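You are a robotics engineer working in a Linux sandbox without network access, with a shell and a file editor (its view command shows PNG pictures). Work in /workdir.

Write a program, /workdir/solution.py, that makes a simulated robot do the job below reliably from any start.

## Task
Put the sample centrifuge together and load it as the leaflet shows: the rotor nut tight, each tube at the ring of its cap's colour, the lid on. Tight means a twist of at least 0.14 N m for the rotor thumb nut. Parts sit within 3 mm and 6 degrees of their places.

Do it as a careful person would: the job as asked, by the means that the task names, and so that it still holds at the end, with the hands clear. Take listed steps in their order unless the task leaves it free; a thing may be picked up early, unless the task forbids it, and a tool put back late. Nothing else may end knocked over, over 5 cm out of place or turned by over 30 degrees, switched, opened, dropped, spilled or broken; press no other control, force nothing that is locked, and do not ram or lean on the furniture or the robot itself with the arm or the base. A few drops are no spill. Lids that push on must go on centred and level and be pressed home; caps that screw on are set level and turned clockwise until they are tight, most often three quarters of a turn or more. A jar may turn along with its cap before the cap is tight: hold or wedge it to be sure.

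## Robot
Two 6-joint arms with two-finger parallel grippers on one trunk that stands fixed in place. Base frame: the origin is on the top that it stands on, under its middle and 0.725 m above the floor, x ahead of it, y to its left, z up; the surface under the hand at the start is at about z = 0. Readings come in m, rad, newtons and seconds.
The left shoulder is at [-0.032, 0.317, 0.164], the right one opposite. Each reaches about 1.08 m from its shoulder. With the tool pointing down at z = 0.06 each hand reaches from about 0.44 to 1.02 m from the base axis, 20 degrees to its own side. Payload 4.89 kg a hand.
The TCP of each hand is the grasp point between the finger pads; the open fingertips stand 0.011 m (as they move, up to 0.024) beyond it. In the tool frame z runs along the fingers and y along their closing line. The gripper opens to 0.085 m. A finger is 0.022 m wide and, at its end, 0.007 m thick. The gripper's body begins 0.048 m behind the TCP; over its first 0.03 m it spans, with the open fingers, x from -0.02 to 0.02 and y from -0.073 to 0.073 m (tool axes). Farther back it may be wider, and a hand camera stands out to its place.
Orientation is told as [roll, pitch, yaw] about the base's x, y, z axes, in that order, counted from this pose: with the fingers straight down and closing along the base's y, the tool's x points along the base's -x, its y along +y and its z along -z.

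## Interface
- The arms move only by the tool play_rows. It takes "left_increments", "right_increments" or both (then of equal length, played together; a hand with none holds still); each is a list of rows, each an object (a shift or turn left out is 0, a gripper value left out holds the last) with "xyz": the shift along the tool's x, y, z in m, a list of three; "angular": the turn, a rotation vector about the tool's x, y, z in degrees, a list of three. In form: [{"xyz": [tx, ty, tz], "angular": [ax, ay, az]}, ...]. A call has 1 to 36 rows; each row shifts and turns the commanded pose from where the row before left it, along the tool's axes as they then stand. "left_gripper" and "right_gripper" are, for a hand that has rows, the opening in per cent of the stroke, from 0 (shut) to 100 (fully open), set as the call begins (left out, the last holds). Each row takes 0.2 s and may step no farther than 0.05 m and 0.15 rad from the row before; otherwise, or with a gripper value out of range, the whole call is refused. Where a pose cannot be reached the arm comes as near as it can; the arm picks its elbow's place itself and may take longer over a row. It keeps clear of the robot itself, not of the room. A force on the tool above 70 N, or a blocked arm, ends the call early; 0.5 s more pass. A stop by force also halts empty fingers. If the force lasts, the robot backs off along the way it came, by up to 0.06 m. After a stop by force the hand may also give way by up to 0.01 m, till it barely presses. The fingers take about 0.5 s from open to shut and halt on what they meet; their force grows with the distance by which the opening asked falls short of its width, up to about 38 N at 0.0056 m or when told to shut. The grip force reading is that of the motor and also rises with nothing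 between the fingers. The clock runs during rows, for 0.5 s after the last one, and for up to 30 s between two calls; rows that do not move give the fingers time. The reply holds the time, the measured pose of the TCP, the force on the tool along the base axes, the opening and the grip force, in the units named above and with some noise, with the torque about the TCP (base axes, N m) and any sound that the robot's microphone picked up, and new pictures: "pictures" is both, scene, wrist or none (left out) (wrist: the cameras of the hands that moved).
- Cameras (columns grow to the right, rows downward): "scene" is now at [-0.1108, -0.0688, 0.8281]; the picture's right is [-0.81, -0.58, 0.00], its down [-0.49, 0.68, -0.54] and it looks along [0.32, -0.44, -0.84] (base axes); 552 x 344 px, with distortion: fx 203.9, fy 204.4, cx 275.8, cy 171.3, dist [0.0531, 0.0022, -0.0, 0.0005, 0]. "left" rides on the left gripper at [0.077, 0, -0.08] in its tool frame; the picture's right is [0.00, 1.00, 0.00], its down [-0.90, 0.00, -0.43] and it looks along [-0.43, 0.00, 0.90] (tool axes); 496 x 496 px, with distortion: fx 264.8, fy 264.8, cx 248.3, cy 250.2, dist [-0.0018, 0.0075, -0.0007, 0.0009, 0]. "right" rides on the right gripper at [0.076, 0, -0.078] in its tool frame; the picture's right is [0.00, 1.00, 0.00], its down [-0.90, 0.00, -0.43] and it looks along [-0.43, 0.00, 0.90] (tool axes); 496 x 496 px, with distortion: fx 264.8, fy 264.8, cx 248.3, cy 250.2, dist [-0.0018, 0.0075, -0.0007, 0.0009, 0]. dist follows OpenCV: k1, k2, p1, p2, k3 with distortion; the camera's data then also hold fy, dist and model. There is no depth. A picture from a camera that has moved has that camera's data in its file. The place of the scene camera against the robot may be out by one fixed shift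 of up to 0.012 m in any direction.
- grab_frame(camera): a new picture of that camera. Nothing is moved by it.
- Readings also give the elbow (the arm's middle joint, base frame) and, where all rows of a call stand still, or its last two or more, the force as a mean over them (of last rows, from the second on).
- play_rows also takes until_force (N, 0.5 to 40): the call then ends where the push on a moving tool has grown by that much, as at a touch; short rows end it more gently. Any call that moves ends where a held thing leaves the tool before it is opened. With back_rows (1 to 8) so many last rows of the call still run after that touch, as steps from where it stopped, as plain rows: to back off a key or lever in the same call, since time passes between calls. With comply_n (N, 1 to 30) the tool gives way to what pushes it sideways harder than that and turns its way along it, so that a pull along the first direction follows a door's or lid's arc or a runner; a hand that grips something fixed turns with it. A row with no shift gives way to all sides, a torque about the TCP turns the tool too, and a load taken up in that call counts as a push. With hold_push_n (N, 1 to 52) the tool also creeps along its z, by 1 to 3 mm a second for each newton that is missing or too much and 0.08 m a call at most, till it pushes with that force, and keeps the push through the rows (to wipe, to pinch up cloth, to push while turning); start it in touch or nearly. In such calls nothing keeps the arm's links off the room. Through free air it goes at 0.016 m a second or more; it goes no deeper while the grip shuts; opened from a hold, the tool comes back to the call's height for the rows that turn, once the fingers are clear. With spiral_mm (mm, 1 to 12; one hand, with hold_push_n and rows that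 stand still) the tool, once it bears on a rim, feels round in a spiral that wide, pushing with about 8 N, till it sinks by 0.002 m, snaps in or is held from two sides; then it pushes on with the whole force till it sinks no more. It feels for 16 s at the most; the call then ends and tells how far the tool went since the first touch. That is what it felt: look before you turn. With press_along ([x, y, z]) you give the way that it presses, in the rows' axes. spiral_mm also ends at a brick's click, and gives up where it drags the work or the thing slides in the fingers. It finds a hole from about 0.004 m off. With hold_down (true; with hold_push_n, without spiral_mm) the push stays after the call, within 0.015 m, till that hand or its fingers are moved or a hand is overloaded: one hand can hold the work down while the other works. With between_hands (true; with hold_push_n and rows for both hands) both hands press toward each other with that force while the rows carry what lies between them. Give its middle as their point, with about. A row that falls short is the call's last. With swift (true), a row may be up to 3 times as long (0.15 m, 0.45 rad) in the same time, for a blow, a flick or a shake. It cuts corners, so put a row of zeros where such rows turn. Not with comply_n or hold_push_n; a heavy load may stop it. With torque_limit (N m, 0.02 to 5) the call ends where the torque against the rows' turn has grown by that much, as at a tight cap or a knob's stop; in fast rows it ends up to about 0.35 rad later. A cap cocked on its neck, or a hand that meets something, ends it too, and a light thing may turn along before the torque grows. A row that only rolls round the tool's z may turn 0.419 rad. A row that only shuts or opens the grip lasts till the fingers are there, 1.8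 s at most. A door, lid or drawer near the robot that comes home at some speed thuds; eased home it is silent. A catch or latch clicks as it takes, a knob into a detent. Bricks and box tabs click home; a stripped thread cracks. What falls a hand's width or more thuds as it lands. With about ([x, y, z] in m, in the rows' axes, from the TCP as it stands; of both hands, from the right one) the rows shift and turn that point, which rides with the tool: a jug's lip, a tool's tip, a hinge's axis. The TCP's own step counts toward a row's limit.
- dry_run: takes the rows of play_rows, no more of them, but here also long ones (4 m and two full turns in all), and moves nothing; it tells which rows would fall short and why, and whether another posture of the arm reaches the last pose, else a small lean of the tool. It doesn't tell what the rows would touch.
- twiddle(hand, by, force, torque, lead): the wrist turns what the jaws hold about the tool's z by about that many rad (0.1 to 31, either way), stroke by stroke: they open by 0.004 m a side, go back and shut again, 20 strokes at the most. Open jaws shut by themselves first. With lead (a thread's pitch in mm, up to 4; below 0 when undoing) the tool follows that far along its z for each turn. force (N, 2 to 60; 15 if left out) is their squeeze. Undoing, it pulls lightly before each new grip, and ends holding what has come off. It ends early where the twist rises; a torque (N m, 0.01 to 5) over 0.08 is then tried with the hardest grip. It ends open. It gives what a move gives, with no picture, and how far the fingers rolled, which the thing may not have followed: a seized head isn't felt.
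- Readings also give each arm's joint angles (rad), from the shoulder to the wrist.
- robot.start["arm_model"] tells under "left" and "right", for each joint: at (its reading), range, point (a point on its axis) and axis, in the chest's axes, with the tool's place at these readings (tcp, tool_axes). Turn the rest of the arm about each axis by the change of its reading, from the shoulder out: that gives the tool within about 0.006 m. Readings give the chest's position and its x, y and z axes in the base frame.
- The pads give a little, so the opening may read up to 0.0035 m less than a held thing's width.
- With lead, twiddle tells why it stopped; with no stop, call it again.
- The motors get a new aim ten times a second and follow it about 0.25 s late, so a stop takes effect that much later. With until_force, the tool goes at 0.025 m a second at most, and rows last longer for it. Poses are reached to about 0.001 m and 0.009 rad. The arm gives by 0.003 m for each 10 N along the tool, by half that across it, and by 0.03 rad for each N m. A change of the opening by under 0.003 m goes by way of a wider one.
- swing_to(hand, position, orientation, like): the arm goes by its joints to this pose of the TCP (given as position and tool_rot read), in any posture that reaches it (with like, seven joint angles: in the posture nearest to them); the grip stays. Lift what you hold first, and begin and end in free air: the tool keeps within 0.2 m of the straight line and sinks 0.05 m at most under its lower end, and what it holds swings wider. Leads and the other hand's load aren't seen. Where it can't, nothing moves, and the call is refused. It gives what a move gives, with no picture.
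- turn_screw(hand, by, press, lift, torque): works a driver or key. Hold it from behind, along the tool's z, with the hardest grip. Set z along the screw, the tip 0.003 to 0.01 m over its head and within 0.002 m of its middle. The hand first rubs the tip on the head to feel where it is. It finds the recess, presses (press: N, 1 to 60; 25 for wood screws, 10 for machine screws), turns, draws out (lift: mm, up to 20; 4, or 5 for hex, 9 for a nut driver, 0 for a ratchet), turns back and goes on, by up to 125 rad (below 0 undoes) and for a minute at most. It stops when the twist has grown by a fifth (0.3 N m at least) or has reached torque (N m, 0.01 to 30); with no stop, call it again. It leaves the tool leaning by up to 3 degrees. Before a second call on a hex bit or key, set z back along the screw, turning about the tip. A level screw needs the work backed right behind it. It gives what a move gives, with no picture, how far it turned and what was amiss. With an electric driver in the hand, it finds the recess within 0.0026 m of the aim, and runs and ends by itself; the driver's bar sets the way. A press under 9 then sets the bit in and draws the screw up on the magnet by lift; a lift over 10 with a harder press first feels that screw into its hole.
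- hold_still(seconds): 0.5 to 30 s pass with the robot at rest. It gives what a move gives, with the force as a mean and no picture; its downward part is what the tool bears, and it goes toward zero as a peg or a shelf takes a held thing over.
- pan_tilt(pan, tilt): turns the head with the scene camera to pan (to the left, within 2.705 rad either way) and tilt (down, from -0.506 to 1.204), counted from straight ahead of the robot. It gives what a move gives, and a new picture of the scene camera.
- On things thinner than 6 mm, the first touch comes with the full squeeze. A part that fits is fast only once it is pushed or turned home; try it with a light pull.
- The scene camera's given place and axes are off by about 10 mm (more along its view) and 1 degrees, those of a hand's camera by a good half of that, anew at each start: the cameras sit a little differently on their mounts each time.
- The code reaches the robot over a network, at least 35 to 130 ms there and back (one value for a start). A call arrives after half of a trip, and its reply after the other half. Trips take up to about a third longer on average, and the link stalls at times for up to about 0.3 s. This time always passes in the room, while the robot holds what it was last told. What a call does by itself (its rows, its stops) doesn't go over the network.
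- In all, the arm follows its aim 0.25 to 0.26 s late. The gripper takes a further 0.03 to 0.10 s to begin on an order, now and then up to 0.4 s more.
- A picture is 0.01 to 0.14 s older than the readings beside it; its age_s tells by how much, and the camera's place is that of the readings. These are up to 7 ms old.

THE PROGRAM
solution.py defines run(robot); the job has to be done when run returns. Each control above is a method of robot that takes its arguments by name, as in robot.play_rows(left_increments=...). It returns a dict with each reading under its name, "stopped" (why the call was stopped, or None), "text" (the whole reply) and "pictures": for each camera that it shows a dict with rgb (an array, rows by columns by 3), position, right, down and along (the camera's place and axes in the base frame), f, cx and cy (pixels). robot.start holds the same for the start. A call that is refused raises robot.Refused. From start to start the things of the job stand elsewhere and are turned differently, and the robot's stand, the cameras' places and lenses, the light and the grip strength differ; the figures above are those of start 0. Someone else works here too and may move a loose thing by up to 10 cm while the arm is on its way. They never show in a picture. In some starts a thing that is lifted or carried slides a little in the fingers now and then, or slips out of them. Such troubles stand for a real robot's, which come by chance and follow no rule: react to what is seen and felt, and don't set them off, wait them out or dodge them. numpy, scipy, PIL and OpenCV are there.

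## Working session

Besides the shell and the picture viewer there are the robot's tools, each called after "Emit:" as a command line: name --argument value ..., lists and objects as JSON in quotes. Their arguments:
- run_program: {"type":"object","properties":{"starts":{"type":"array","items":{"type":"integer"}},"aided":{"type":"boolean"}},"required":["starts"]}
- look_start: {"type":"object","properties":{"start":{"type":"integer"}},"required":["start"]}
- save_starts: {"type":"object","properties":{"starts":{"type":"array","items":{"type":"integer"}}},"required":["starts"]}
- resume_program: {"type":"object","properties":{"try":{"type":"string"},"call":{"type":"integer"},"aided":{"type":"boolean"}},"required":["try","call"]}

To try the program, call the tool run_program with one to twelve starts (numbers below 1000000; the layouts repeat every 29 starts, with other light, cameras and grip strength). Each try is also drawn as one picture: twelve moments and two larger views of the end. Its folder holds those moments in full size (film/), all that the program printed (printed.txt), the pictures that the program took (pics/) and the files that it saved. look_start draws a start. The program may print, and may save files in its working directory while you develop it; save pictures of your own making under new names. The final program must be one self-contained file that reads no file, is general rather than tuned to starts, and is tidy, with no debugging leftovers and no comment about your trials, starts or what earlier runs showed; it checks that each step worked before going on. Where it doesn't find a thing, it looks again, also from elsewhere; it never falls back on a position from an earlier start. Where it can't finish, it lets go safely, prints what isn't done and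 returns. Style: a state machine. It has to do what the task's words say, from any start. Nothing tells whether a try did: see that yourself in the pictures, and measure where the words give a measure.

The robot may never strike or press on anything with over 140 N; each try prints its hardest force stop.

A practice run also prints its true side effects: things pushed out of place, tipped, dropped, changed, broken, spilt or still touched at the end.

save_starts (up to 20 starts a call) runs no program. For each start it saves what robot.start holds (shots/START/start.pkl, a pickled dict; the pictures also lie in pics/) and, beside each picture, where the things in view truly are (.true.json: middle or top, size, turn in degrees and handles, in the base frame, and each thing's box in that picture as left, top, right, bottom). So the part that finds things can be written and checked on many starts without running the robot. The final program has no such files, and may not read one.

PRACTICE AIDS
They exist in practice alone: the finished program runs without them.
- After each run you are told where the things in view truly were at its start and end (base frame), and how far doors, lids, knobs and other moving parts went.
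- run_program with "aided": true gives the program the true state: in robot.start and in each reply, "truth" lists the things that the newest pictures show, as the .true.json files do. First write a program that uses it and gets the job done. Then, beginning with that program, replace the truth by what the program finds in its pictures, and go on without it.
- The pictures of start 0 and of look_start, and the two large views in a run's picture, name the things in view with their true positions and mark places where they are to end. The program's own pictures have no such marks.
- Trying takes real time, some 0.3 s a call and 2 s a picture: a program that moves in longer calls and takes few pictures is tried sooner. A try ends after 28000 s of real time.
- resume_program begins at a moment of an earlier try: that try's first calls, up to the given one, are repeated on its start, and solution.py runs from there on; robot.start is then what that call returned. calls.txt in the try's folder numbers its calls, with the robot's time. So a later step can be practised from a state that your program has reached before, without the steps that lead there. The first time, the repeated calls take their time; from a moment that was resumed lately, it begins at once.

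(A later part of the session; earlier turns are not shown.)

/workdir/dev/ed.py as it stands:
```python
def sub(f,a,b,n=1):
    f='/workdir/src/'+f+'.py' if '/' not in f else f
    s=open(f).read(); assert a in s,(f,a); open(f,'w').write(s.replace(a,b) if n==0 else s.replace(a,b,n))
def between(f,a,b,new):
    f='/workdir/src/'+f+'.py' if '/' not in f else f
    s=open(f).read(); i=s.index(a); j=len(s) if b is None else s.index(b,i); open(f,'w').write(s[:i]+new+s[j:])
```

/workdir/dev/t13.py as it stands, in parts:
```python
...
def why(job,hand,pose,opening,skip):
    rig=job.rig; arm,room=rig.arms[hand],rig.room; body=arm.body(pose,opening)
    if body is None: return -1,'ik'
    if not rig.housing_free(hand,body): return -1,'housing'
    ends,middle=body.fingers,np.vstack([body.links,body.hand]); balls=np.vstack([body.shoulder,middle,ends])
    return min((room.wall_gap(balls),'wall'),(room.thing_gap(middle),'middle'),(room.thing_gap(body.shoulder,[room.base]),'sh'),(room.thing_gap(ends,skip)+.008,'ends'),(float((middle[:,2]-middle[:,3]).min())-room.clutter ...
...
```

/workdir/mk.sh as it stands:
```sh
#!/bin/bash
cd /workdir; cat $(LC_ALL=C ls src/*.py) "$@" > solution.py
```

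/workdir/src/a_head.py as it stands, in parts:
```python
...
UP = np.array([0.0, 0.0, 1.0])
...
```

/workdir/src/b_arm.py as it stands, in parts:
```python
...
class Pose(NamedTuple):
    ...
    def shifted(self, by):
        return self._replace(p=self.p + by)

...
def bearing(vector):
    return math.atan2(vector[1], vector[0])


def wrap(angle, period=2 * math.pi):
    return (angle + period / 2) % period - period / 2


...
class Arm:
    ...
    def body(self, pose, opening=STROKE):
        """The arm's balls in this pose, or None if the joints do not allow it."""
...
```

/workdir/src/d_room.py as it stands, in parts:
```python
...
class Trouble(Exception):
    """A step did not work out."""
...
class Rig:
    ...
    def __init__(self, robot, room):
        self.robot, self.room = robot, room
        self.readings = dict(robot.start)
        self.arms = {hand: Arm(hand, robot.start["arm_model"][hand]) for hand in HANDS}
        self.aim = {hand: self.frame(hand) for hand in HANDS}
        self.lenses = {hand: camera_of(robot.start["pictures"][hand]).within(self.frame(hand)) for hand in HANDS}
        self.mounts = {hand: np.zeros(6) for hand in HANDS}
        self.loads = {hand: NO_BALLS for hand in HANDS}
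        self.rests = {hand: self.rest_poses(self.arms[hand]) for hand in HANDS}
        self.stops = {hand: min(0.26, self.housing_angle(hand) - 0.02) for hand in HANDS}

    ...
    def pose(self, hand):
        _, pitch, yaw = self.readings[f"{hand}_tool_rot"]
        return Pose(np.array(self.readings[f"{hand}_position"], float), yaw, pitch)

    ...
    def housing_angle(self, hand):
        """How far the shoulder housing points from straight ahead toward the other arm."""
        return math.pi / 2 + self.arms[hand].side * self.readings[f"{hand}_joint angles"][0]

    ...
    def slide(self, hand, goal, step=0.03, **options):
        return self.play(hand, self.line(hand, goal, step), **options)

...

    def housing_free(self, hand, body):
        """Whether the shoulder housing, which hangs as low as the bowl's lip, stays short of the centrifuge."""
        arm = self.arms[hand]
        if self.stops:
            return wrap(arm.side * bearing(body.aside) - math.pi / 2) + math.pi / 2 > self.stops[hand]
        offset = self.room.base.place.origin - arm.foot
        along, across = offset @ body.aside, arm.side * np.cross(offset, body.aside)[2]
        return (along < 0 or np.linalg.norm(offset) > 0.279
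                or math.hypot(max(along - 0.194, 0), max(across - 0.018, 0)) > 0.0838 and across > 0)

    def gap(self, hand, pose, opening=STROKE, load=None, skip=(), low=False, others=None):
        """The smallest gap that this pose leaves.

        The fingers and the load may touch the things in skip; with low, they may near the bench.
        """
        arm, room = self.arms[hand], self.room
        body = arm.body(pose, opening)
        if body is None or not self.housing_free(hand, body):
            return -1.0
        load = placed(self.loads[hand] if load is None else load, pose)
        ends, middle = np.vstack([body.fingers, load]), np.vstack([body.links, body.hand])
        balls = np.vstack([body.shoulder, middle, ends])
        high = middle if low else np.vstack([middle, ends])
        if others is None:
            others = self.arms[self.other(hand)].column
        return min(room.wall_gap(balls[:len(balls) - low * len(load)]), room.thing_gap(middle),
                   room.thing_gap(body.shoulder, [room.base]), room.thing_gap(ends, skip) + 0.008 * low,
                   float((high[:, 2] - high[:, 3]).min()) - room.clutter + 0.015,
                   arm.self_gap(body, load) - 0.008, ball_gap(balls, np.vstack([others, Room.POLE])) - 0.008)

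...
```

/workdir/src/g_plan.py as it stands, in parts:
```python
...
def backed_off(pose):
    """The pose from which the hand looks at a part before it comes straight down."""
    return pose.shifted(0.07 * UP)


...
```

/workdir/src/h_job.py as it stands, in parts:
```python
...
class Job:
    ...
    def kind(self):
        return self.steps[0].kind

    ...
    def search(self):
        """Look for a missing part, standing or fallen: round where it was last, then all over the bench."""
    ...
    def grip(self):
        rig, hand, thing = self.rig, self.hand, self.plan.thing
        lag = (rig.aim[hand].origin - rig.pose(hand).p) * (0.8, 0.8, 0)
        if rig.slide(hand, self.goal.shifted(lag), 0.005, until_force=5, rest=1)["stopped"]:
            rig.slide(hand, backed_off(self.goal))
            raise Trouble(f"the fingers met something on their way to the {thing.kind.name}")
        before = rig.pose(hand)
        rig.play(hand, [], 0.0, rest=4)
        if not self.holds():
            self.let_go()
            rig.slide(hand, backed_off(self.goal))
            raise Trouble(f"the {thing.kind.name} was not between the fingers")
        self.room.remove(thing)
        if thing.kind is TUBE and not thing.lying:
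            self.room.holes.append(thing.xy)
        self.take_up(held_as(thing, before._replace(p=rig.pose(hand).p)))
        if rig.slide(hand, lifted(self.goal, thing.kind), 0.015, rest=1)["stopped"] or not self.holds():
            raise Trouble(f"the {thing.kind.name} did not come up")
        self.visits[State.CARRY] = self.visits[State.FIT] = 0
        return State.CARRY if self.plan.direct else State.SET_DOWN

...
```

View /workdir/runs/026_start91/film.png

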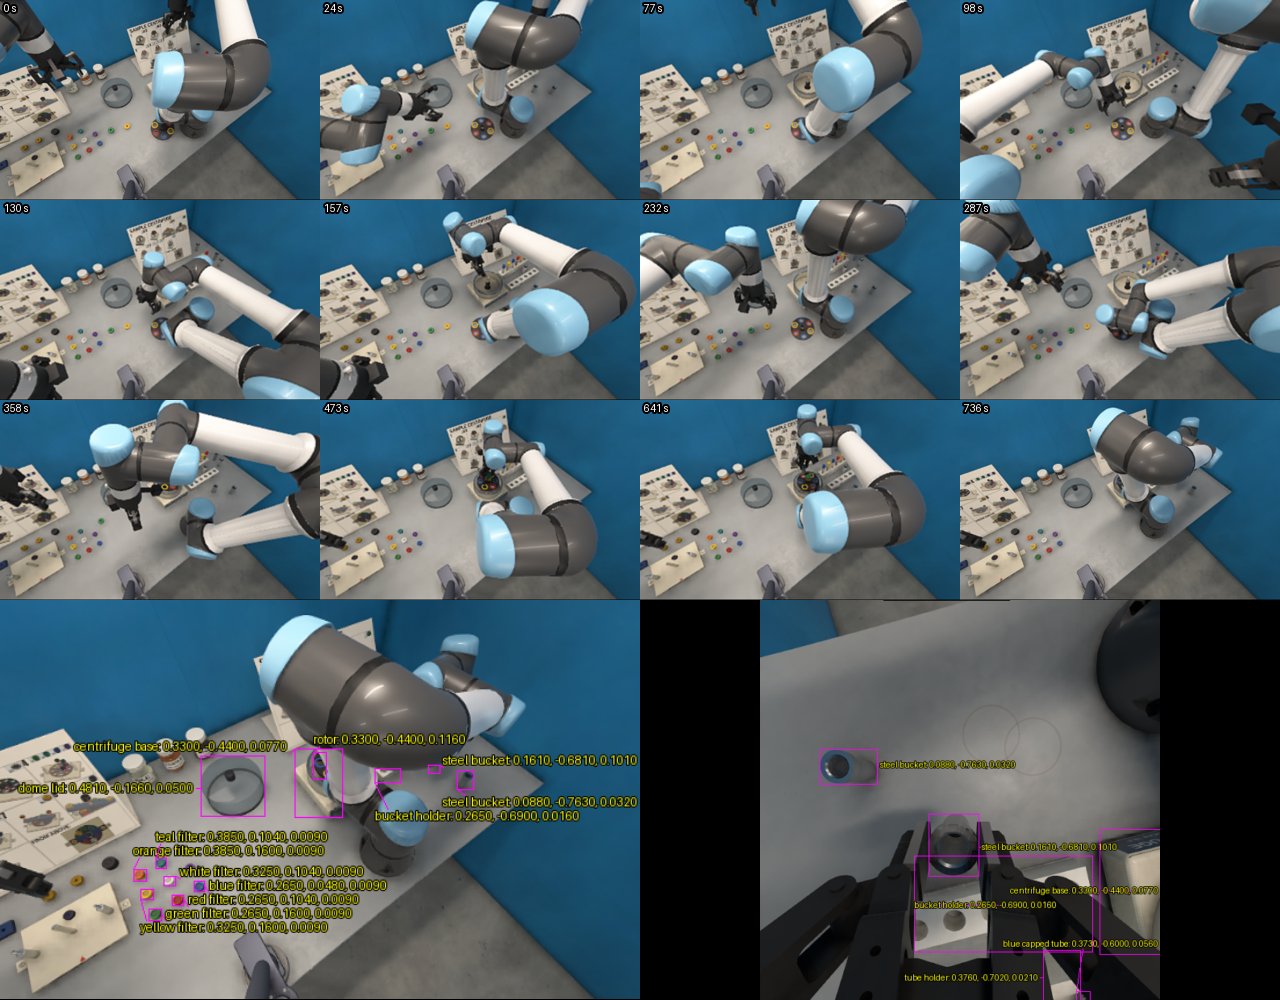

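```bash
cd /workdir/dev; python3 - <<'E'
import glob,re,numpy as np
R=[]
for f in glob.glob('../runs/02[4-6]_start*/log.txt'):
    L=open(f).read().split('\n')
    for i,l in enumerate(L):
        if l.startswith('GRIP'):
            g=lambda s:[float(x) for x in re.search(r' e\[([^\]]*)\]',s).group(1).split()]
            try: a=g(L[i-2]) if L[i-2].startswith('    #') else g(L[i-3]); b=g(L[i+1]); c=g(L[i+2])
            except Exception: continue
            R.append(a+b+c)
R=np.array(R); print(len(R)); print(R.mean(0).round(2),R.std(0).round(2)); print([round(np.corrcoef(R[:,i],R[:,3+i])[0,1],2) for i in range(3)]); print(np.sort(R[:,5])[[0,1,2,3,5,10,20,-20,-10,-5,-2,-1]])
print(R[np.argsort(R[:,5])[:6]])
E
grep -B7 -A6 '^    #90 ' ../runs/026_start88/log.txt | sed 's/stops so far.*//' | cut -c1-170
```

```text
207
[ 0.01  0.02 -0.26  0.07  0.02 -0.36  0.04  0.05 -0.35] [1.48 1.49 1.47 1.51 1.22 2.06 1.5  1.2  1.15]
[np.float64(0.72), np.float64(0.66), np.float64(0.38)]
[-4.4 -4.1 -3.7 -3.3 -3.1 -2.4 -2.   1.1  1.7  2.6 10.9 19.8]
[[ 0.5 -4.5 -3.7  2.1 -2.3 -4.4  1.9 -1.3 -3. ]
 [ 0.4  0.2 -3.5  1.2 -0.4 -4.1  1.2 -0.4 -3.9]
 [-3.2  1.6 -3.1 -4.1  2.  -3.7 -3.8  2.1 -3.5]
 [ 4.3 -1.7 -3.  -0.1  0.3 -3.3 -0.5  0.6 -2.8]
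 [-3.4  1.5 -2.5 -2.   2.5 -3.2 -2.   2.5 -3. ]
 [-3.4  3.  -3.2 -4.2  3.1 -3.1 -4.2  3.  -2.9]]
  plan 0.01 right [ 0.2805 -0.2403]  0.26 0.0 True
APPROACH [washer] #84 t=289 cpu=107
    #86 l 23  p[ 0.3343 -0.0543  0.3592] r[ 0.    -0.005 -1.045] w0.052 F[0.2, -0.4, 0.0] e[-0.7  2.  -0.8] 
    #88 r 16 {'right_gripper': 60.588235294117645} p[ 0.2848 -0.242   0.0925] r[-0.002  0.     0.265] w0.0515 F[0.2, -0.3, -0.3] e[ 4.3 -1.7 -3. ] 
  spot ([0.2811, -0.2409, 0.0], [0.6, -0.6, 0.0], np.float64(0.93))
GRIP [washer] #88 t=301 cpu=108
    #89 r 16 {'until_force': 5} p[ 0.2776 -0.2393  0.0222] r[-0.002  0.002  0.265] w0.0515 F[0.5, -0.6, -0.7] e[-0.1  0.3 -3.3] 
    #90 r 4 {'right_gripper': 0.0} p[ 0.2772 -0.239   0.0227] r[0.002 0.002 0.265] w0.0372 F[-0.7, -0.2, -0.2] e[-0.5  0.6 -2.8] 
    #91 r 3 {'right_gripper': 60.588235294117645} p[ 0.2772 -0.239   0.0226] r[0.002 0.002 0.265] w0.051 F[0.2, 0.4, 0.0] e[ 0.   0.  -0.1] 
    #92 r 3  p[ 0.2799 -0.2404  0.0958] r[0.002 0.    0.265] w0.051 F[0.0, -0.6, -0.3] e[-1.2  0.5  0.3] 
  TROUBLE the washer was not between the fingers
RECOVER [washer] #92 t=309 cpu=108
    #93 r 9  p[ 0.2798 -0.24    0.2135] r[0.002 0.002 0.265] w0.051 F[-0.7, -1.2, -0.2] e[-0.1  0.4  0. ] 
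CHOOSE [washer] #93 t=311 cpu=108
```

```bash
cd /workdir/dev; python3 - <<'E'
from ed import *
between('d_room',"    def housing_free","    def gap(",'''    def housing_gap(self, hand, body):
        """How far the shoulder housing, which hangs as low as the bowl's lip, stays short of the centrifuge.

        The arm is stiff so near its foot: a millimetre there counts as ten at the hand.
        """
        arm = self.arms[hand]
        if self.stops:
            return wrap(arm.side * bearing(body.aside) - math.pi / 2) + math.pi / 2 - self.stops[hand]
        offset = self.room.base.place.origin - arm.foot
        along, across = offset @ body.aside, arm.side * np.cross(offset, body.aside)[2]
        if along < 0 or np.linalg.norm(offset) > 0.279:
            return 1.0
        return 10 * (math.hypot(max(along - 0.194, 0), max(across - 0.018, 0)) - 0.0838) if across > 0 else -1.0

''')
sub('d_room',"        if body is None or not self.housing_free(hand, body):\n","        if body is None:\n")
sub('d_room',"float((high[:, 2] - high[:, 3]).min()) - room.clutter + 0.015,\n","float((high[:, 2] - high[:, 3]).min()) - room.clutter + 0.015, self.housing_gap(hand, body),\n")
sub('d_room',"self.stops = {hand: min(0.26, self.housing_angle(hand) - 0.02) for","self.stops = {hand: min(0.24, self.housing_angle(hand) - 0.02) for")
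between('h_job',"        lag = (rig.aim[hand].origin","        before = rig.pose(hand)",'''        for height in (0.007, 0.0):
            lag = np.maximum(rig.aim[hand].origin - rig.pose(hand).p, (-1, -1, -0.001))
            if rig.slide(hand, self.goal.shifted(0.9 * lag + height * UP), 0.005, until_force=5, rest=1)["stopped"]:
                rig.slide(hand, backed_off(self.goal))
                raise Trouble(f"the fingers met something on their way to the {thing.kind.name}")
''')
E
cat t22.py; ls ../runs | grep -E 'start(22|51|80)$'
```

```text
from t13 import *
job=setup(22,(.33,-.44),[(WASHER,(.1497,-.4871))]); t=job.room.things[0]; k=WASHER
for h in HANDS:
    res=[]
    for pitch in np.arange(-1.3,1.35,.1):
        for yaw in np.radians(np.arange(-180,180,7.5)):
            p=grip_pose(t,yaw,pitch); o=job.rig.arms[job.rig.other(h)].column
            def w(q):
                b=job.rig.arms[h].body(q,k.width+.02)
                return min(why(job,h,q,k.width+.02,[t]),(ball_gap(b.balls,o)-.008,'othercol')) if b else (-1,'ik')
            g0=w(p); g=min(g0,w(backed_off(p))); g2=min(g0,w(p.shifted(-.07*p.axes[:,2])))
            res.append((round(g0[0],4),g0[1],round(g[0],4),g[1],round(g2[0],4),g2[1],round(pitch,2),round(math.degrees(yaw))))
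    print(h); [print('  ',r) for r in sorted(res,reverse=True)[:12]]
009_start22
021_start22
022_start51
```

```bash
cd /workdir/dev; cat t13.py; sed -n 1,14p t12.py; sed -i 's/not *job.rig.housing_free(h,b)/job.rig.housing_gap(h,b)<0/; s/not *rig.housing_free(\([a-z]*\),\([a-z]*\))/rig.housing_gap(\1,\2)<0/' t13.py; python3 t22.py 2>&1 | tail -30; cd ..; ./mk.sh dev/log.py
```

```text
from load import *
class R: pass
def setup(s,b,things):
    r=R(); r.start=pickle.load(open(f'/workdir/shots/{s}/start.pkl','rb'))
    job=Job(r); room=job.room
    room.base=Thing(BASE,Place.upright(b,0,math.pi/2),1); room.wall=b[1]-.548; room.back=b[0]+.39; room.clutter=.045; job.rig.stops=None
    for k,c in things: room.add(Thing(k,Place.upright(c,k.stands),1))
    return job
def why(job,hand,pose,opening,skip):
    rig=job.rig; arm,room=rig.arms[hand],rig.room; body=arm.body(pose,opening)
    if body is None: return -1,'ik'
    if not rig.housing_free(hand,body): return -1,'housing'
    ends,middle=body.fingers,np.vstack([body.links,body.hand]); balls=np.vstack([body.shoulder,middle,ends])
    return min((room.wall_gap(balls),'wall'),(room.thing_gap(middle),'middle'),(room.thing_gap(body.shoulder,[room.base]),'sh'),(room.thing_gap(ends,skip)+.008,'ends'),(float((middle[:,2]-middle[:,3]).min())-room.clutter+.015,'clutter'),(arm.self_gap(body,NO_BALLS)-.008,'self'),(ball_gap(balls,Room.POLE)-.008,'pole'))
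if __name__=='__main__':
  for s,b,k,c in ((3,(.23,.01),BUCKET,(.089,-.001)),(22,(.33,-.44),WASHER,(.15,-.487)),(17,(.28,.01),BUCKET,(.421,.02))):
    job=setup(s,b,[(k,c)]); t=job.room.things[0]; res=[]
    for h in HANDS:
        for pitch in np.arange(-1.2,1.3,.1):
            for yaw in YAWS:
                p=grip_pose(t,yaw,pitch); g=min(why(job,h,p,k.width+.02,[t]),why(job,h,backed_off(p),k.width+.02,[t]),why(job,h,lifted(p,k),k.width,[t])); res.append((round(g[0],4),g[1],h,round(pitch,2),round(math.degrees(yaw))))
    print(s,sorted(res,reverse=True)[:8])
# offline planner test on layouts with whole truth
from load import *
import time
from truth import truth
NAMES={'rotor':ROTOR,'clamp washer':WASHER,'rotor thumb nut':NUT,'steel bucket':BUCKET,'dome lid':LID,'red capped tube':TUBE,'blue capped tube':TUBE,'yellow capped tube':TUBE}
class R: pass
for s,views,T,wall in surveys():
    if len(sys.argv)>1 and str(s) not in sys.argv[1:]: continue
    r=R(); r.start=pickle.load(open(f'/workdir/shots/{s}/start.pkl','rb'))
    job=Job(r); room=job.room
    b=([c for n,c in T if n=='centrifuge base']+[(.33,round(wall+.55,2))])[0]
    room.base=Thing(BASE,Place.upright(b,0,math.pi/2),1); room.wall=b[1]-.548; room.back=b[0]+.39; room.clutter=.045; job.rig.stops=None
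    for (n,c),t in T.items():
        if n in NAMES:
left
   (-0.0105, 'pole', -0.0106, 'pole', -0.0194, 'middle', np.float64(1.0), 60)
   (-0.0114, 'pole', -0.0114, 'pole', -0.015, 'middle', np.float64(0.9), 53)
   (-0.0155, 'middle', -0.0155, 'middle', -0.0155, 'middle', np.float64(0.8), 45)
   (-0.0162, 'middle', -0.0162, 'middle', -0.0275, 'middle', np.float64(1.0), 53)
   (-0.0184, 'pole', -0.0184, 'pole', -0.0184, 'pole', np.float64(0.9), 60)
   (-0.0193, 'pole', -0.0193, 'pole', -0.0193, 'pole', np.float64(0.8), 53)
   (-0.0207, 'pole', -0.0207, 'pole', -0.0207, 'pole', np.float64(0.7), 38)
   (-0.0208, 'pole', -0.0208, 'pole', -0.0208, 'pole', np.float64(1.0), 68)
   (-0.0211, 'clutter', -0.0211, 'clutter', -0.0211, 'clutter', np.float64(1.1), 68)
   (-0.0211, 'clutter', -0.0211, 'clutter', -0.0211, 'clutter', np.float64(1.1), 60)
   (-0.0211, 'clutter', -0.0211, 'clutter', -0.0374, 'middle', np.float64(1.1), 53)
   (-0.0216, 'middle', -0.0216, 'middle', -0.0216, 'middle', np.float64(0.9), 45)
right
   (0.0066, 'self', 0.0066, 'self', 0.0066, 'self', np.float64(0.7), -45)
   (0.0058, 'middle', 0.0058, 'middle', 0.0058, 'middle', np.float64(0.7), -38)
   (0.0044, 'clutter', 0.0044, 'clutter', 0.0044, 'clutter', np.float64(-0.6), 135)
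   (0.0044, 'clutter', 0.0044, 'clutter', 0.0044, 'clutter', np.float64(-0.6), 128)
   (0.003, 'middle', 0.003, 'middle', 0.003, 'middle', np.float64(0.7), -30)
   (0.0025, 'middle', 0.0025, 'middle', 0.0025, 'middle', np.float64(0.8), -60)
   (0.0024, 'middle', 0.0024, 'middle', 0.0024, 'middle', np.float64(0.6), -15)
   (0.0023, 'self', 0.0023, 'self', 0.0023, 'self', np.float64(0.6), -22)
   (0.0012, 'middle', 0.0012, 'middle', 0.0012, 'middle', np.float64(0.8), -53)
   (0.0009, 'middle', 0.0009, 'middle', 0.0009, 'middle', np.float64(0.8), -45)
   (0.0008, 'self', 0.0008, 'self', 0.0008, 'self', np.float64(0.7), -53)
   (0.0007, 'middle', 0.0007, 'middle', 0.0007, 'middle', np.float64(0.7), -22)
```

Emit:
run_program --starts '[77,78,79,82,83,84,85,86]'

```text
start 77: the program ran to its end; ended at 925 s after 323 calls; force stops 0; side effects: none; picture: runs/027_start77/film.png
truly, at the start (base frame, m): rotor middle [0.243, 0.212, 0.013], turned -67.0 degrees; steel bucket middle [0.081, 0.039, 0.032], turned 40.0 degrees; red capped tube middle [0.315, -0.26, 0.056], turned -90.0 degrees; steel bucket middle [0.255, -0.218, 0.032], turned -157.0 degrees; blue capped tube middle [0.315, -0.137, 0.056], turned -90.0 degrees; steel bucket middle [0.099, -0.144, 0.032], turned -52.0 degrees; yellow capped tube middle [0.315, -0.178, 0.056], turned -90.0 degrees; steel bucket middle [0.4, -0.269, 0.032], turned 137.0 degrees; red capped tube middle [0.315, -0.342, 0.056], turned -90.0 degrees; steel bucket middle [0.134, -0.025, 0.032], turned -81.0 degrees; blue capped tube middle [0.315, -0.219, 0.056], turned -90.0 degrees; steel bucket middle [0.4, -0.16, 0.032], turned 118.0 degrees; yellow capped tube middle [0.315, -0.301, 0.056],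 turned -90.0 degrees; dome lid middle [0.475, 0.261, 0.05], turned -86.0 degrees; rotor thumb nut middle [0.251, 0.34, 0.008], turned -179.0 degrees; centrifuge leaflet middle [0.563, -0.141, 0.133], turned -92.0 degrees
truly, at the end (base frame, m): rotor middle [0.279, 0.01, 0.116], turned -90.0 degrees; clamp washer middle [0.28, 0.01, 0.134], turned -129.0 degrees; steel bucket middle [0.302, 0.05, 0.09], turned 77.0 degrees; red capped tube middle [0.234, 0.01, 0.112], turned 180.0 degrees; steel bucket middle [0.256, 0.051, 0.09], turned -37.0 degrees; blue capped tube middle [0.255, -0.032, 0.112], turned 180.0 degrees; steel bucket middle [0.256, -0.032, 0.09], turned -96.0 degrees; yellow capped tube middle [0.303, -0.03, 0.112], turned -60.0 degrees; steel bucket middle [0.233, 0.009, 0.09], turned -41.0 degrees; red capped tube middle [0.326, 0.01, 0.112], turned -15.0 degrees; steel bucket middle [0.302, -0.031, 0.09], turned 175.0 degrees; blue capped tube middle [0.303, 0.05, 0.112], turned 30.0 degrees; steel bucket middle [0.326, 0.01, 0.09], turned 105.0 degrees; yellow capped tube middle [0.257, 0.051, 0.112], turned 30.0 degrees; dome lid middle [0.279, 0.009, 0.145], turned -132.0 degrees; rotor thumb nut middle [0.28, 0.01, 0.146], turned -163.0 degrees
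#279 slid tube [-1.1 -0.1  1.1] 0.068 0.88
Done: the centrifuge is loaded and shut.
calls 323 time 924.5 pics 70 cpu 137

start 78: the program ran to its end; ended at 924 s after 325 calls; force stops 0; side effects: none; picture: runs/027_start78/film.png
truly, at the start (base frame, m): rotor middle [0.302, -0.288, 0.013], turned -85.0 degrees; clamp washer middle [0.513, -0.431, 0.005], turned 141.0 degrees; red capped tube middle [0.365, -0.848, 0.056], turned -86.0 degrees; steel bucket middle [0.196, -0.752, 0.032], turned 29.0 degrees; blue capped tube middle [0.356, -0.725, 0.056], turned -86.0 degrees; steel bucket middle [0.149, -0.907, 0.032], turned 87.0 degrees; yellow capped tube middle [0.359, -0.766, 0.056], turned -86.0 degrees; steel bucket middle [0.216, -0.993, 0.032], turned -136.0 degrees; red capped tube middle [0.371, -0.929, 0.056], turned -86.0 degrees; steel bucket middle [0.128, -0.602, 0.032], turned 31.0 degrees; blue capped tube middle [0.362, -0.807, 0.056], turned -86.0 degrees; steel bucket middle [0.538, -0.953, 0.032], turned -173.0 degrees; yellow capped tube middle [0.368, -0.889, 0.056], turned -86.0 degrees; dome lid middle [0.52, -0.288, 0.05], turned 179.0 degrees; rotor thumb nut middle [0.371, -0.158, 0.008], turned -106.0 degrees; bucket holder middle [0.265, -0.79, 0.016], turned -90.0 degrees
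truly, at the end (base frame, m): rotor middle [0.33, -0.54, 0.116], turned -87.0 degrees; clamp washer middle [0.33, -0.54, 0.134], turned 131.0 degrees; steel bucket middle [0.351, -0.499, 0.09], turned -130.0 degrees; red capped tube middle [0.376, -0.537, 0.112], turned -8.0 degrees; steel bucket middle [0.284, -0.543, 0.09], turned -56.0 degrees; blue capped tube middle [0.309, -0.582, 0.112], turned -142.0 degrees; steel bucket middle [0.304, -0.502, 0.09], turned -84.0 degrees; yellow capped tube middle [0.355, -0.578, 0.112], turned -54.0 degrees; steel bucket middle [0.376, -0.537, 0.09], turned -41.0 degrees; red capped tube middle [0.284, -0.543, 0.112], turned 172.0 degrees; steel bucket middle [0.309, -0.582, 0.09], turned -42.0 degrees; blue capped tube middle [0.35, -0.499, 0.112], turned 53.0 degrees; steel bucket middle [0.356, -0.579, 0.09], turned 174.0 degrees; yellow capped tube middle [0.304, -0.502, 0.112], turned 92.0 degrees; dome lid middle [0.331, -0.54, 0.145], turned 134.0 degrees; rotor thumb nut middle [0.33, -0.54, 0.146], turned -161.0 degrees
approach: the right arm would fall short
approach: the right arm would fall short
Done: the centrifuge is loaded and shut.
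calls 325 time 923.7 pics 72 cpu 128

start 79: the program ran to its end; ended at 1007 s after 351 calls; force stops 0; side effects: none; picture: runs/027_start79/film.png
truly, at the start (base frame, m): rotor middle [0.264, 0.1, 0.013], turned -85.0 degrees; clamp washer middle [0.124, 0.194, 0.005], turned 55.0 degrees; steel bucket middle [0.471, -0.366, 0.032], turned 2.0 degrees; red capped tube middle [0.365, -0.41, 0.056], turned -90.0 degrees; blue capped tube middle [0.365, -0.287, 0.056], turned -90.0 degrees; steel bucket middle [0.204, -0.273, 0.032], turned 163.0 degrees; yellow capped tube middle [0.365, -0.328, 0.056], turned -90.0 degrees; steel bucket middle [0.182, -0.566, 0.032], turned 33.0 degrees; red capped tube middle [0.365, -0.492, 0.056], turned -90.0 degrees; steel bucket middle [0.451, -0.488, 0.032], turned -69.0 degrees; blue capped tube middle [0.365, -0.369, 0.056], turned -90.0 degrees; steel bucket middle [0.424, -0.275, 0.032], turned 1.0 degrees; yellow capped tube middle [0.365, -0.451, 0.056], turned -90.0 degrees; dome lid middle [0.517, 0.09, 0.05], turned -79.0 degrees; rotor thumb nut middle [0.341, 0.252, 0.008], turned 170.0 degrees; tube holder middle [0.365, -0.39, 0.021], turned -90.0 degrees
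truly, at the end (base frame, m): rotor middle [0.33, -0.14, 0.116], turned -92.0 degrees; clamp washer middle [0.33, -0.14, 0.134], turned 27.0 degrees; steel bucket middle [0.377, -0.142, 0.09], turned 16.0 degrees; red capped tube middle [0.377, -0.142, 0.112], turned -2.0 degrees; steel bucket middle [0.355, -0.1, 0.09], turned 94.0 degrees; blue capped tube middle [0.306, -0.18, 0.112], turned 148.0 degrees; steel bucket middle [0.308, -0.098, 0.09], turned -26.0 degrees; yellow capped tube middle [0.352, -0.181, 0.112], turned -62.0 degrees; steel bucket middle [0.306, -0.18, 0.09], turned -53.0 degrees; red capped tube middle [0.284, -0.139, 0.112], turned 178.0 degrees; steel bucket middle [0.283, -0.139, 0.09], turned 139.0 degrees; blue capped tube middle [0.354, -0.1, 0.112], turned -16.0 degrees; steel bucket middle [0.352, -0.181, 0.09], turned 154.0 degrees; yellow capped tube middle [0.309, -0.099, 0.112], turned 59.0 degrees; dome lid middle [0.331, -0.141, 0.145], turned -109.0 degrees; rotor thumb nut middle [0.33, -0.14, 0.146], turned 126.0 degrees
grip: the washer was not between the fingers
#78 moved washer [ 56. -17.   0.]
approach: the right arm would fall short
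approach: the right arm would fall short
Done: the centrifuge is loaded and shut.
calls 351 time 1007.4 pics 73 cpu 139

start 82: the program ran to its end; ended at 957 s after 332 calls; force stops 0; side effects: none; picture: runs/027_start82/film.png
truly, at the start (base frame, m): rotor middle [0.188, 0.16, 0.013], turned -92.0 degrees; clamp washer middle [0.208, 0.299, 0.005], turned 60.0 degrees; steel bucket middle [0.491, 0.04, 0.032], turned -62.0 degrees; red capped tube middle [0.358, -0.35, 0.056], turned -90.0 degrees; steel bucket middle [0.138, -0.047, 0.032], turned 12.0 degrees; blue capped tube middle [0.357, -0.227, 0.056], turned -90.0 degrees; steel bucket middle [0.315, 0.096, 0.032], turned -9.0 degrees; yellow capped tube middle [0.357, -0.268, 0.056], turned -90.0 degrees; steel bucket middle [0.192, -0.01, 0.032], turned 46.0 degrees; red capped tube middle [0.358, -0.432, 0.056], turned -90.0 degrees; steel bucket middle [0.132, -0.094, 0.032], turned -81.0 degrees; blue capped tube middle [0.358, -0.309, 0.056], turned -90.0 degrees; steel bucket middle [0.151, -0.22, 0.032], turned 59.0 degrees; yellow capped tube middle [0.358, -0.391, 0.056], turned -90.0 degrees; dome lid middle [0.446, 0.176, 0.05], turned -89.0 degrees; rotor thumb nut middle [0.52, 0.323, 0.008], turned 164.0 degrees
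truly, at the end (base frame, m): rotor middle [0.33, -0.04, 0.116], turned -87.0 degrees; clamp washer middle [0.33, -0.04, 0.134], turned 66.0 degrees; steel bucket middle [0.284, -0.043, 0.09], turned 146.0 degrees; red capped tube middle [0.376, -0.037, 0.112], turned 4.0 degrees; steel bucket middle [0.356, -0.079, 0.09], turned 30.0 degrees; blue capped tube middle [0.309, -0.081, 0.112], turned 140.0 degrees; steel bucket middle [0.309, -0.081, 0.09], turned -69.0 degrees; yellow capped tube middle [0.356, -0.079, 0.112], turned 122.0 degrees; steel bucket middle [0.304, -0.001, 0.09], turned 155.0 degrees; red capped tube middle [0.284, -0.043, 0.112], turned -178.0 degrees; steel bucket middle [0.351, 0.003, 0.09], turned 61.0 degrees; blue capped tube middle [0.351, 0.003, 0.112], turned -26.0 degrees; steel bucket middle [0.377, -0.037, 0.09], turned 139.0 degrees; yellow capped tube middle [0.304, -0.001, 0.112], turned 48.0 degrees; dome lid middle [0.33, -0.04, 0.145], turned -119.0 degrees; rotor thumb nut middle [0.33, -0.04, 0.146], turned 123.0 degrees
Done: the centrifuge is loaded and shut.
calls 332 time 956.5 pics 71 cpu 143

start 83: the program ran to its end; ended at 933 s after 338 calls; force stops 0; side effects: none; picture: runs/027_start83/film.png
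truly, at the start (base frame, m): rotor middle [0.29, 0.21, 0.013], turned -70.0 degrees; clamp washer middle [0.117, 0.249, 0.005], turned 92.0 degrees; steel bucket middle [0.171, 0.102, 0.032], turned 16.0 degrees; red capped tube middle [0.341, -0.278, 0.056], turned -96.0 degrees; steel bucket middle [0.2, -0.373, 0.032], turned 52.0 degrees; blue capped tube middle [0.353, -0.156, 0.056], turned -96.0 degrees; steel bucket middle [0.427, -0.301, 0.032], turned 2.0 degrees; yellow capped tube middle [0.349, -0.196, 0.056], turned -96.0 degrees; steel bucket middle [0.179, -0.245, 0.032], turned -126.0 degrees; red capped tube middle [0.333, -0.36, 0.056], turned -96.0 degrees; steel bucket middle [0.477, -0.018, 0.032], turned -147.0 degrees; blue capped tube middle [0.345, -0.237, 0.056], turned -96.0 degrees; steel bucket middle [0.481, -0.255, 0.032], turned 119.0 degrees; yellow capped tube middle [0.337, -0.319, 0.056], turned -96.0 degrees; dome lid middle [0.496, 0.25, 0.05], turned -92.0 degrees; rotor thumb nut middle [0.225, 0.341, 0.008], turned -8.0 degrees
truly, at the end (base frame, m): rotor middle [0.33, 0.01, 0.116], turned -87.0 degrees; clamp washer middle [0.33, 0.01, 0.134], turned 64.0 degrees; steel bucket middle [0.284, 0.008, 0.09], turned -115.0 degrees; red capped tube middle [0.378, 0.012, 0.112], turned -168.0 degrees; steel bucket middle [0.309, -0.031, 0.09], turned -122.0 degrees; blue capped tube middle [0.309, -0.031, 0.112], turned -168.0 degrees; steel bucket middle [0.377, 0.012, 0.09], turned 2.0 degrees; yellow capped tube middle [0.305, 0.049, 0.112], turned 117.0 degrees; steel bucket middle [0.355, -0.029, 0.09], turned -107.0 degrees; red capped tube middle [0.285, 0.008, 0.112], turned 147.0 degrees; steel bucket middle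 [0.351, 0.051, 0.09], turned 83.0 degrees; blue capped tube middle [0.35, 0.051, 0.112], turned -48.0 degrees; steel bucket middle [0.304, 0.049, 0.09], turned -122.0 degrees; yellow capped tube middle [0.355, -0.029, 0.112], turned -153.0 degrees; dome lid middle [0.331, 0.008, 0.145], turned -137.0 degrees; rotor thumb nut middle [0.33, 0.01, 0.146], turned -7.0 degrees
Done: the centrifuge is loaded and shut.
calls 338 time 933.2 pics 70 cpu 129

start 84: the program ran to its end; ended at 1133 s after 391 calls; force stops 0; side effects: none; picture: runs/027_start84/film.png
truly, at the start (base frame, m): rotor middle [0.175, 0.213, 0.013], turned -3.0 degrees; clamp washer middle [0.18, 0.341, 0.005], turned 130.0 degrees; steel bucket middle [0.133, -0.2, 0.032], turned 29.0 degrees; red capped tube middle [0.293, -0.275, 0.056], turned -88.0 degrees; steel bucket middle [0.387, -0.226, 0.032], turned 65.0 degrees; blue capped tube middle [0.289, -0.152, 0.056], turned -88.0 degrees; steel bucket middle [0.091, -0.257, 0.032], turned -23.0 degrees; yellow capped tube middle [0.29, -0.193, 0.056], turned -88.0 degrees; steel bucket middle [0.383, -0.288, 0.032], turned 173.0 degrees; red capped tube middle [0.296, -0.357, 0.056], turned -88.0 degrees; steel bucket middle [0.41, -0.412, 0.032], turned 58.0 degrees; blue capped tube middle [0.292, -0.234, 0.056], turned -88.0 degrees; steel bucket middle [0.425, -0.098, 0.032], turned -92.0 degrees; yellow capped tube middle [0.295, -0.316, 0.056], turned -88.0 degrees; dome lid middle [0.453, 0.299, 0.05], turned -173.0 degrees; rotor thumb nut middle [0.286, 0.291, 0.008], turned 83.0 degrees
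truly, at the end (base frame, m): rotor middle [0.28, 0.01, 0.116], turned -87.0 degrees; clamp washer middle [0.28, 0.01, 0.134], turned -76.0 degrees; steel bucket middle [0.233, 0.008, 0.09], turned -67.0 degrees; red capped tube middle [0.233, 0.008, 0.112], turned -175.0 degrees; steel bucket middle [0.254, 0.05, 0.09], turned 161.0 degrees; blue capped tube middle [0.26, -0.031, 0.112], turned -164.0 degrees; steel bucket middle [0.305, -0.029, 0.09], turned -4.0 degrees; yellow capped tube middle [0.304, -0.029, 0.112], turned -54.0 degrees; steel bucket middle [0.259, -0.031, 0.09], turned 74.0 degrees; red capped tube middle [0.326, 0.012, 0.112], turned -10.0 degrees; steel bucket middle [0.301, 0.052, 0.09], turned 1.0 degrees; blue capped tube middle [0.3, 0.052, 0.112], turned 33.0 degrees; steel bucket middle [0.326, 0.013, 0.09], turned -104.0 degrees; yellow capped tube middle [0.255, 0.051, 0.112], turned 61.0 degrees; dome lid middle [0.28, 0.009, 0.145], turned 142.0 degrees; rotor thumb nut middle [0.28, 0.01, 0.146], turned 13.0 degrees
#291 slid tube [-0.3 -0.   0.7] -0.122 0.78
fit: the tube stays 57 mm above its seat
fit: the tube stays 57 mm above its seat
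Done: the centrifuge is loaded and shut.
calls 391 time 1132.6 pics 76 cpu 164

start 85: the program ran to its end; ended at 1003 s after 352 calls; force stops 0; side effects: none; picture: runs/027_start85/film.png
truly, at the start (base frame, m): rotor middle [0.23, -0.32, 0.013], turned 67.0 degrees; clamp washer middle [0.107, -0.291, 0.005], turned 26.0 degrees; steel bucket middle [0.143, -0.584, 0.032], turned 135.0 degrees; red capped tube middle [0.356, -0.854, 0.056], turned -102.0 degrees; steel bucket middle [0.127, -0.759, 0.032], turned -180.0 degrees; blue capped tube middle [0.382, -0.734, 0.056], turned -102.0 degrees; steel bucket middle [0.144, -0.848, 0.032], turned -3.0 degrees; yellow capped tube middle [0.373, -0.774, 0.056], turned -102.0 degrees; steel bucket middle [0.173, -0.637, 0.032], turned 78.0 degrees; red capped tube middle [0.338, -0.934, 0.056], turned -102.0 degrees; steel bucket middle [0.198, -0.759, 0.032], turned 115.0 degrees; blue capped tube middle [0.364, -0.814, 0.056], turned -102.0 degrees; steel bucket middle [0.454, -0.701, 0.032], turned 86.0 degrees; yellow capped tube middle [0.347, -0.894, 0.056], turned -102.0 degrees; dome lid middle [0.441, -0.279, 0.05], turned 167.0 degrees; rotor thumb nut middle [0.236, -0.193, 0.008], turned 67.0 degrees
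truly, at the end (base frame, m): rotor middle [0.33, -0.54, 0.116], turned -87.0 degrees; clamp washer middle [0.33, -0.54, 0.134], turned 87.0 degrees; steel bucket middle [0.309, -0.583, 0.09], turned 51.0 degrees; red capped tube middle [0.284, -0.542, 0.112], turned -174.0 degrees; steel bucket middle [0.284, -0.542, 0.09], turned 121.0 degrees; blue capped tube middle [0.352, -0.497, 0.112], turned 20.0 degrees; steel bucket middle [0.377, -0.537, 0.09], turned 89.0 degrees; yellow capped tube middle [0.305, -0.502, 0.112], turned 105.0 degrees; steel bucket middle [0.351, -0.497, 0.09], turned -175.0 degrees; red capped tube middle [0.376, -0.537, 0.112], turned -9.0 degrees; steel bucket middle [0.356, -0.579, 0.09], turned 148.0 degrees; blue capped tube middle [0.309, -0.583, 0.112], turned -144.0 degrees; steel bucket middle [0.304, -0.501, 0.09], turned 96.0 degrees; yellow capped tube middle [0.356, -0.578, 0.112], turned -85.0 degrees; dome lid middle [0.331, -0.539, 0.145], turned 122.0 degrees; rotor thumb nut middle [0.33, -0.54, 0.146], turned -2.0 degrees
grip: the nut was not between the fingers
Done: the centrifuge is loaded and shut.
calls 352 time 1002.6 pics 75 cpu 144

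start 86: the program ran to its end; ended at 371 s after 123 calls; force stops 0; side effects: none; picture: runs/027_start86/film.png
truly, at the start (base frame, m): rotor middle [0.17, 0.167, 0.013], turned 114.0 degrees; clamp washer middle [0.157, 0.372, 0.005], turned 126.0 degrees; steel bucket middle [0.436, -0.439, 0.032], turned 147.0 degrees; red capped tube middle [0.344, -0.305, 0.056], turned -97.0 degrees; steel bucket middle [0.151, -0.044, 0.032], turned 21.0 degrees; blue capped tube middle [0.359, -0.183, 0.056], turned -97.0 degrees; steel bucket middle [0.195, -0.166, 0.032], turned 32.0 degrees; yellow capped tube middle [0.354, -0.223, 0.056], turned -97.0 degrees; steel bucket middle [0.167, -0.102, 0.032], turned 146.0 degrees; red capped tube middle [0.333, -0.386, 0.056], turned -97.0 degrees; steel bucket middle [0.181, -0.233, 0.032], turned 32.0 degrees; blue capped tube middle [0.349, -0.264, 0.056], turned -97.0 degrees; steel bucket middle [0.235, -0.45, 0.032], turned 55.0 degrees; yellow capped tube middle [0.339, -0.345, 0.056], turned -97.0 degrees; dome lid middle [0.484, 0.179, 0.05], turned -97.0 degrees; rotor thumb nut middle [0.485, 0.328, 0.008], turned 127.0 degrees
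truly, at the end (base frame, m): rotor middle [0.33, -0.04, 0.116], turned 91.0 degrees; clamp washer middle [0.157, 0.372, 0.005], turned 126.0 degrees; steel bucket middle [0.436, -0.439, 0.032], turned 147.0 degrees; red capped tube middle [0.344, -0.305, 0.056], turned -97.0 degrees; steel bucket middle [0.151, -0.044, 0.032], turned 21.0 degrees; blue capped tube middle [0.359, -0.183, 0.056], turned -97.0 degrees; steel bucket middle [0.195, -0.166, 0.032], turned 32.0 degrees; yellow capped tube middle [0.354, -0.223, 0.056], turned -97.0 degrees; steel bucket middle [0.167, -0.102, 0.032], turned 146.0 degrees; red capped tube middle [0.333, -0.386, 0.056], turned -97.0 degrees; steel bucket middle [0.181, -0.233, 0.032], turned 32.0 degrees; blue capped tube middle [0.349, -0.264, 0.056], turned -97.0 degrees; steel bucket middle [0.235, -0.45, 0.032], turned 55.0 degrees; yellow capped tube middle [0.339, -0.345, 0.056], turned -97.0 degrees; dome lid middle [0.484, 0.179, 0.05], turned -97.0 degrees; rotor thumb nut middle [0.485, 0.328, 0.008], turned 127.0 degrees
#50 heard: thud | stopped in row 7 (right hand): the held thing left the tool; the commanded pose is now the measured one
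carry: the right arm did not arrive: stopped in row 7 (right hand): the held thing left the tool; the commanded pose is now the measured one
approach: the left arm would fall short
approach: the right arm would fall short
approach: the left arm would fall short
approach: the right arm would fall short
approach: the left arm would fall short
approach: the left arm would fall short
approach: the right arm would fall short
approach: the right arm would fall short
grip: the fingers met something on their way to the washer
approach: the left arm would fall short
grip: the fingers met something on their way to the washer
approach: the left arm would fall short
approach: the right arm would fall short
approach: the left arm would fall short
approach: the right arm would fall short
approach: the left arm would fall short
approach: the right arm would fall short
approach: the left arm would fall short
approach: the right arm would fall short
approach: the left arm would fall short
approach: the right arm would fall short
approach: the left arm would fall short
approach: the left arm would fall short
approach: the left arm would fall short
approach: the right arm would fall short
approach: the left arm would fall short
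approach: the right arm would fall short
approach: the left arm would fall short
approach: the right arm would fall short
approach: the left arm would fall short
approach: the right arm would fall short
approach: the left arm would fall short
approach: the right arm would fall short
approach: the left arm would fall short
approach: the right arm would fall short
approach: the right arm would fall short
Not done: washer, nut, bucket 1, bucket 2, bucket 3, bucket 4, bucket 5, bucket 6, tube 1, tube 2, tube 3, tube 4, tube 5, tube 6, lid
calls 123 time 302.1 pics 25 cpu 185
```

```bash
cd /workdir/dev; grep -v '^    #' ../runs/027_start86/log.txt | cut -c1-150 | sed -n '9,60p' | grep -v '^RECOVER\|^CHOOSE\|^APPROACH'; grep ' dry ' ../runs/027_start86/log.txt | cut -c1-260 | sed -n '1,4p;9,12p'; grep -B4 -A1 'fingers met' ../runs/027_start86/log.txt | cut -c1-200
```

```text
  plan 2.78 right [0.1696 0.1667]  1.05 0.0 True
  spot ([0.1703, 0.1667, 0.0], [0.7, -0.0, 0.0], np.float64(0.98))
GRIP [rotor] #44 t=165 cpu=61
CARRY [rotor] #48 t=175 cpu=61
  TROUBLE the right arm did not arrive: stopped in row 7 (right hand): the held thing left the tool; the commanded pose is now the measured one
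SEARCH [rotor] #51 t=179 cpu=61
  cands [(0.1738, 0.1614, np.False_, 0.59)]
  plan 2.78 right [0.1738 0.1614]  1.05 0.0 True
  spot ([0.1733, 0.1602, 0.0], [-0.5, -1.2, 0.0], np.float64(0.98))
GRIP [rotor] #57 t=192 cpu=66
CARRY [rotor] #61 t=202 cpu=66
  in_hand rotor d [-0.2  0.   0.1] turn [-0.002 -0.001  0.002] match 0.94
FIT [rotor] #63 t=206 cpu=67
CHECK [rotor] #70 t=218 cpu=67
  plan 11.69 left [0.1568 0.3719]  -1.05 0.68 False
  TROUBLE the left arm would fall short
  plan 12.49 right [0.1568 0.3719]  -0.79 0.68 False
  TROUBLE the right arm would fall short
  plan 13.16 left [0.1568 0.3719]  -0.26 0.76 False
  TROUBLE the left arm would fall short
  plan 14.25 right [0.1568 0.3719]  -0.26 0.76 False
  TROUBLE the right arm would fall short
  plan 17.14 left [0.1568 0.3719]  -0.79 0.68 False
  TROUBLE the left arm would fall short
  plan 18.74 left [0.1568 0.3719]  -1.31 0.76 False
  TROUBLE the left arm would fall short
  plan 19.13 right [0.1568 0.3719]  -0.79 0.76 False
    #72 dry left hand would fall short: row 24, 25 (row 24: the arm would meet the robot's body; short by 0.066 m and 0.0 rad; another posture of the arm reaches the last pose)
    #75 dry right hand would fall short: row 25, 26 (row 25: the arm would meet the robot's body; short by 0.053 m and 0.0 rad; another posture of the arm reaches the last pose)
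    #77 dry left hand would fall short: row 27, 28, 29 (row 27: the arm would meet the robot's body; short by 0.007 m and 0.017 rad; another posture of the arm reaches the last pose)
    #78 dry right hand would fall short: row 27, 28 (row 27: the arm would meet the robot's body; short by 0.047 m and 0.0 rad; another posture of the arm reaches the last pose)
    #88 dry left hand would fall short: row 24, 25 (row 24: the arm would meet the robot's body; short by 0.062 m and 0.0 rad; another posture of the arm reaches the last pose)
    #99 dry left hand would fall short: row 15, 16, 17 (row 15: the arm would meet the robot's body; short by 0.005 m and 0.017 rad; no clear posture reaches the last pose from here; it does with the tool turned by [-0.052, 0.175, 0.192] rad about the base axe
    #100 dry right hand would fall short: row 24, 25 (row 24: the arm would meet the robot's body; short by 0.064 m and 0.0 rad; another posture of the arm reaches the last pose)
    #101 dry left hand would fall short: row 32, 33, 34 (row 32: the arm would meet the robot's body; short by 0.003 m and 0.035 rad; no clear posture reaches the last pose from here; it does with the tool turned by [0.017, 0.244, 0.105] rad about the base axe
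  spot ([0.1567, 0.3719, 0.0], [-0.1, -0.0, 0.0], np.float64(1.0))
GRIP [washer] #84 t=267 cpu=105
    #85 l 14 {'until_force': 5} p[0.1664 0.3678 0.0859] r[-0.002  0.766 -0.525] w0.0511 F[-1.1, 0.4, -1.1] e[-1.5  2.7 52.6] left hand out of reach, approached as far as the arm can: row 3 (row 3: the
    #86 l 1  p[0.1651 0.366  0.0966] r[ 0.006  0.757 -0.52 ] w0.0511 F[-0.6, -0.5, 0.3] e[-1.1 -0.5 -0. ] 
  TROUBLE the fingers met something on their way to the washer
RECOVER [washer] #86 t=269 cpu=105
--
  spot ([0.1572, 0.3716, 0.0], [0.4, -0.3, 0.0], np.float64(1.0))
GRIP [washer] #93 t=290 cpu=114
    #94 r 14 {'until_force': 5} p[0.1612 0.367  0.0897] r[ 0.     0.679 -0.522] w0.0512 F[0.1, -0.3, 0.0] e[-7.6 -1.4 55.2] right hand out of reach, approached as far as the arm can: row 3 (row 3: the
    #95 r 1  p[0.1652 0.3669 0.0973] r[ 0.     0.679 -0.522] w0.0512 F[0.2, 0.6, 0.2] e[ 0.3 -0.2  0.1] 
  TROUBLE the fingers met something on their way to the washer
RECOVER [washer] #95 t=293 cpu=114
```

```bash
cd /workdir/dev; sed -n '/^CARRY.*#289/,/^CHOOSE/p' ../runs/027_start84/log.txt | cut -c1-190 | head -70; grep -B6 -A8 'not between' ../runs/027_start85/log.txt | cut -c1-170
```

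```text
GRIP [nut] #96 t=295 cpu=104
    #97 r 14 {'until_force': 5} p[ 0.2371 -0.1934  0.0328] r[ 0.002 -0.002  0.52 ] w0.0519 F[-0.1, 0.0, 0.3] e[-1.  -1.2  0.2] 
    #98 r 3 {'until_force': 5} p[ 0.2358 -0.1937  0.0265] r[ 0.002 -0.002  0.52 ] w0.0519 F[-0.3, -0.1, -0.2] e[-0.5 -1.2  0.2] 
    #99 r 4 {'right_gripper': 0.0} p[ 0.2357 -0.1937  0.0264] r[ 0.002 -0.002  0.52 ] w0.0003 F[0.1, 0.0, 0.3] e[-0.6 -1.2  0.1] 
    #100 r 3 {'right_gripper': 61.17647058823529} p[ 0.2357 -0.1937  0.0264] r[ 0.002 -0.002  0.52 ] w0.0519 F[0.0, -0.3, -0.6] e[-0.6 -1.2  0.1] 
    #101 r 3  p[ 0.2344 -0.1947  0.0963] r[ 0.002 -0.003  0.52 ] w0.0519 F[0.0, 0.1, -0.2] e[-1.  -1.1 -0.2] 
  TROUBLE the nut was not between the fingers
RECOVER [nut] #101 t=305 cpu=104
    #102 r 9  p[ 0.2326 -0.1955  0.2125] r[ 0.002 -0.002  0.52 ] w0.0519 F[-0.9, -1.0, 0.0] e[-1.8 -0.8 -1. ] 
CHOOSE [nut] #102 t=307 cpu=104
  plan 1.08 right [ 0.2354 -0.1936]  -0.26 0.0 True
APPROACH [nut] #102 t=307 cpu=105
    #104 r 10 {'right_gripper': 61.17647058823529} p[ 0.2355 -0.1932  0.0953] r[ 0.     0.004 -0.258] w0.0519 F[0.5, -0.1, 0.7] e[ 0.1  0.4 -1.2] 
  spot None
SEARCH [nut] #104 t=312 cpu=106
```

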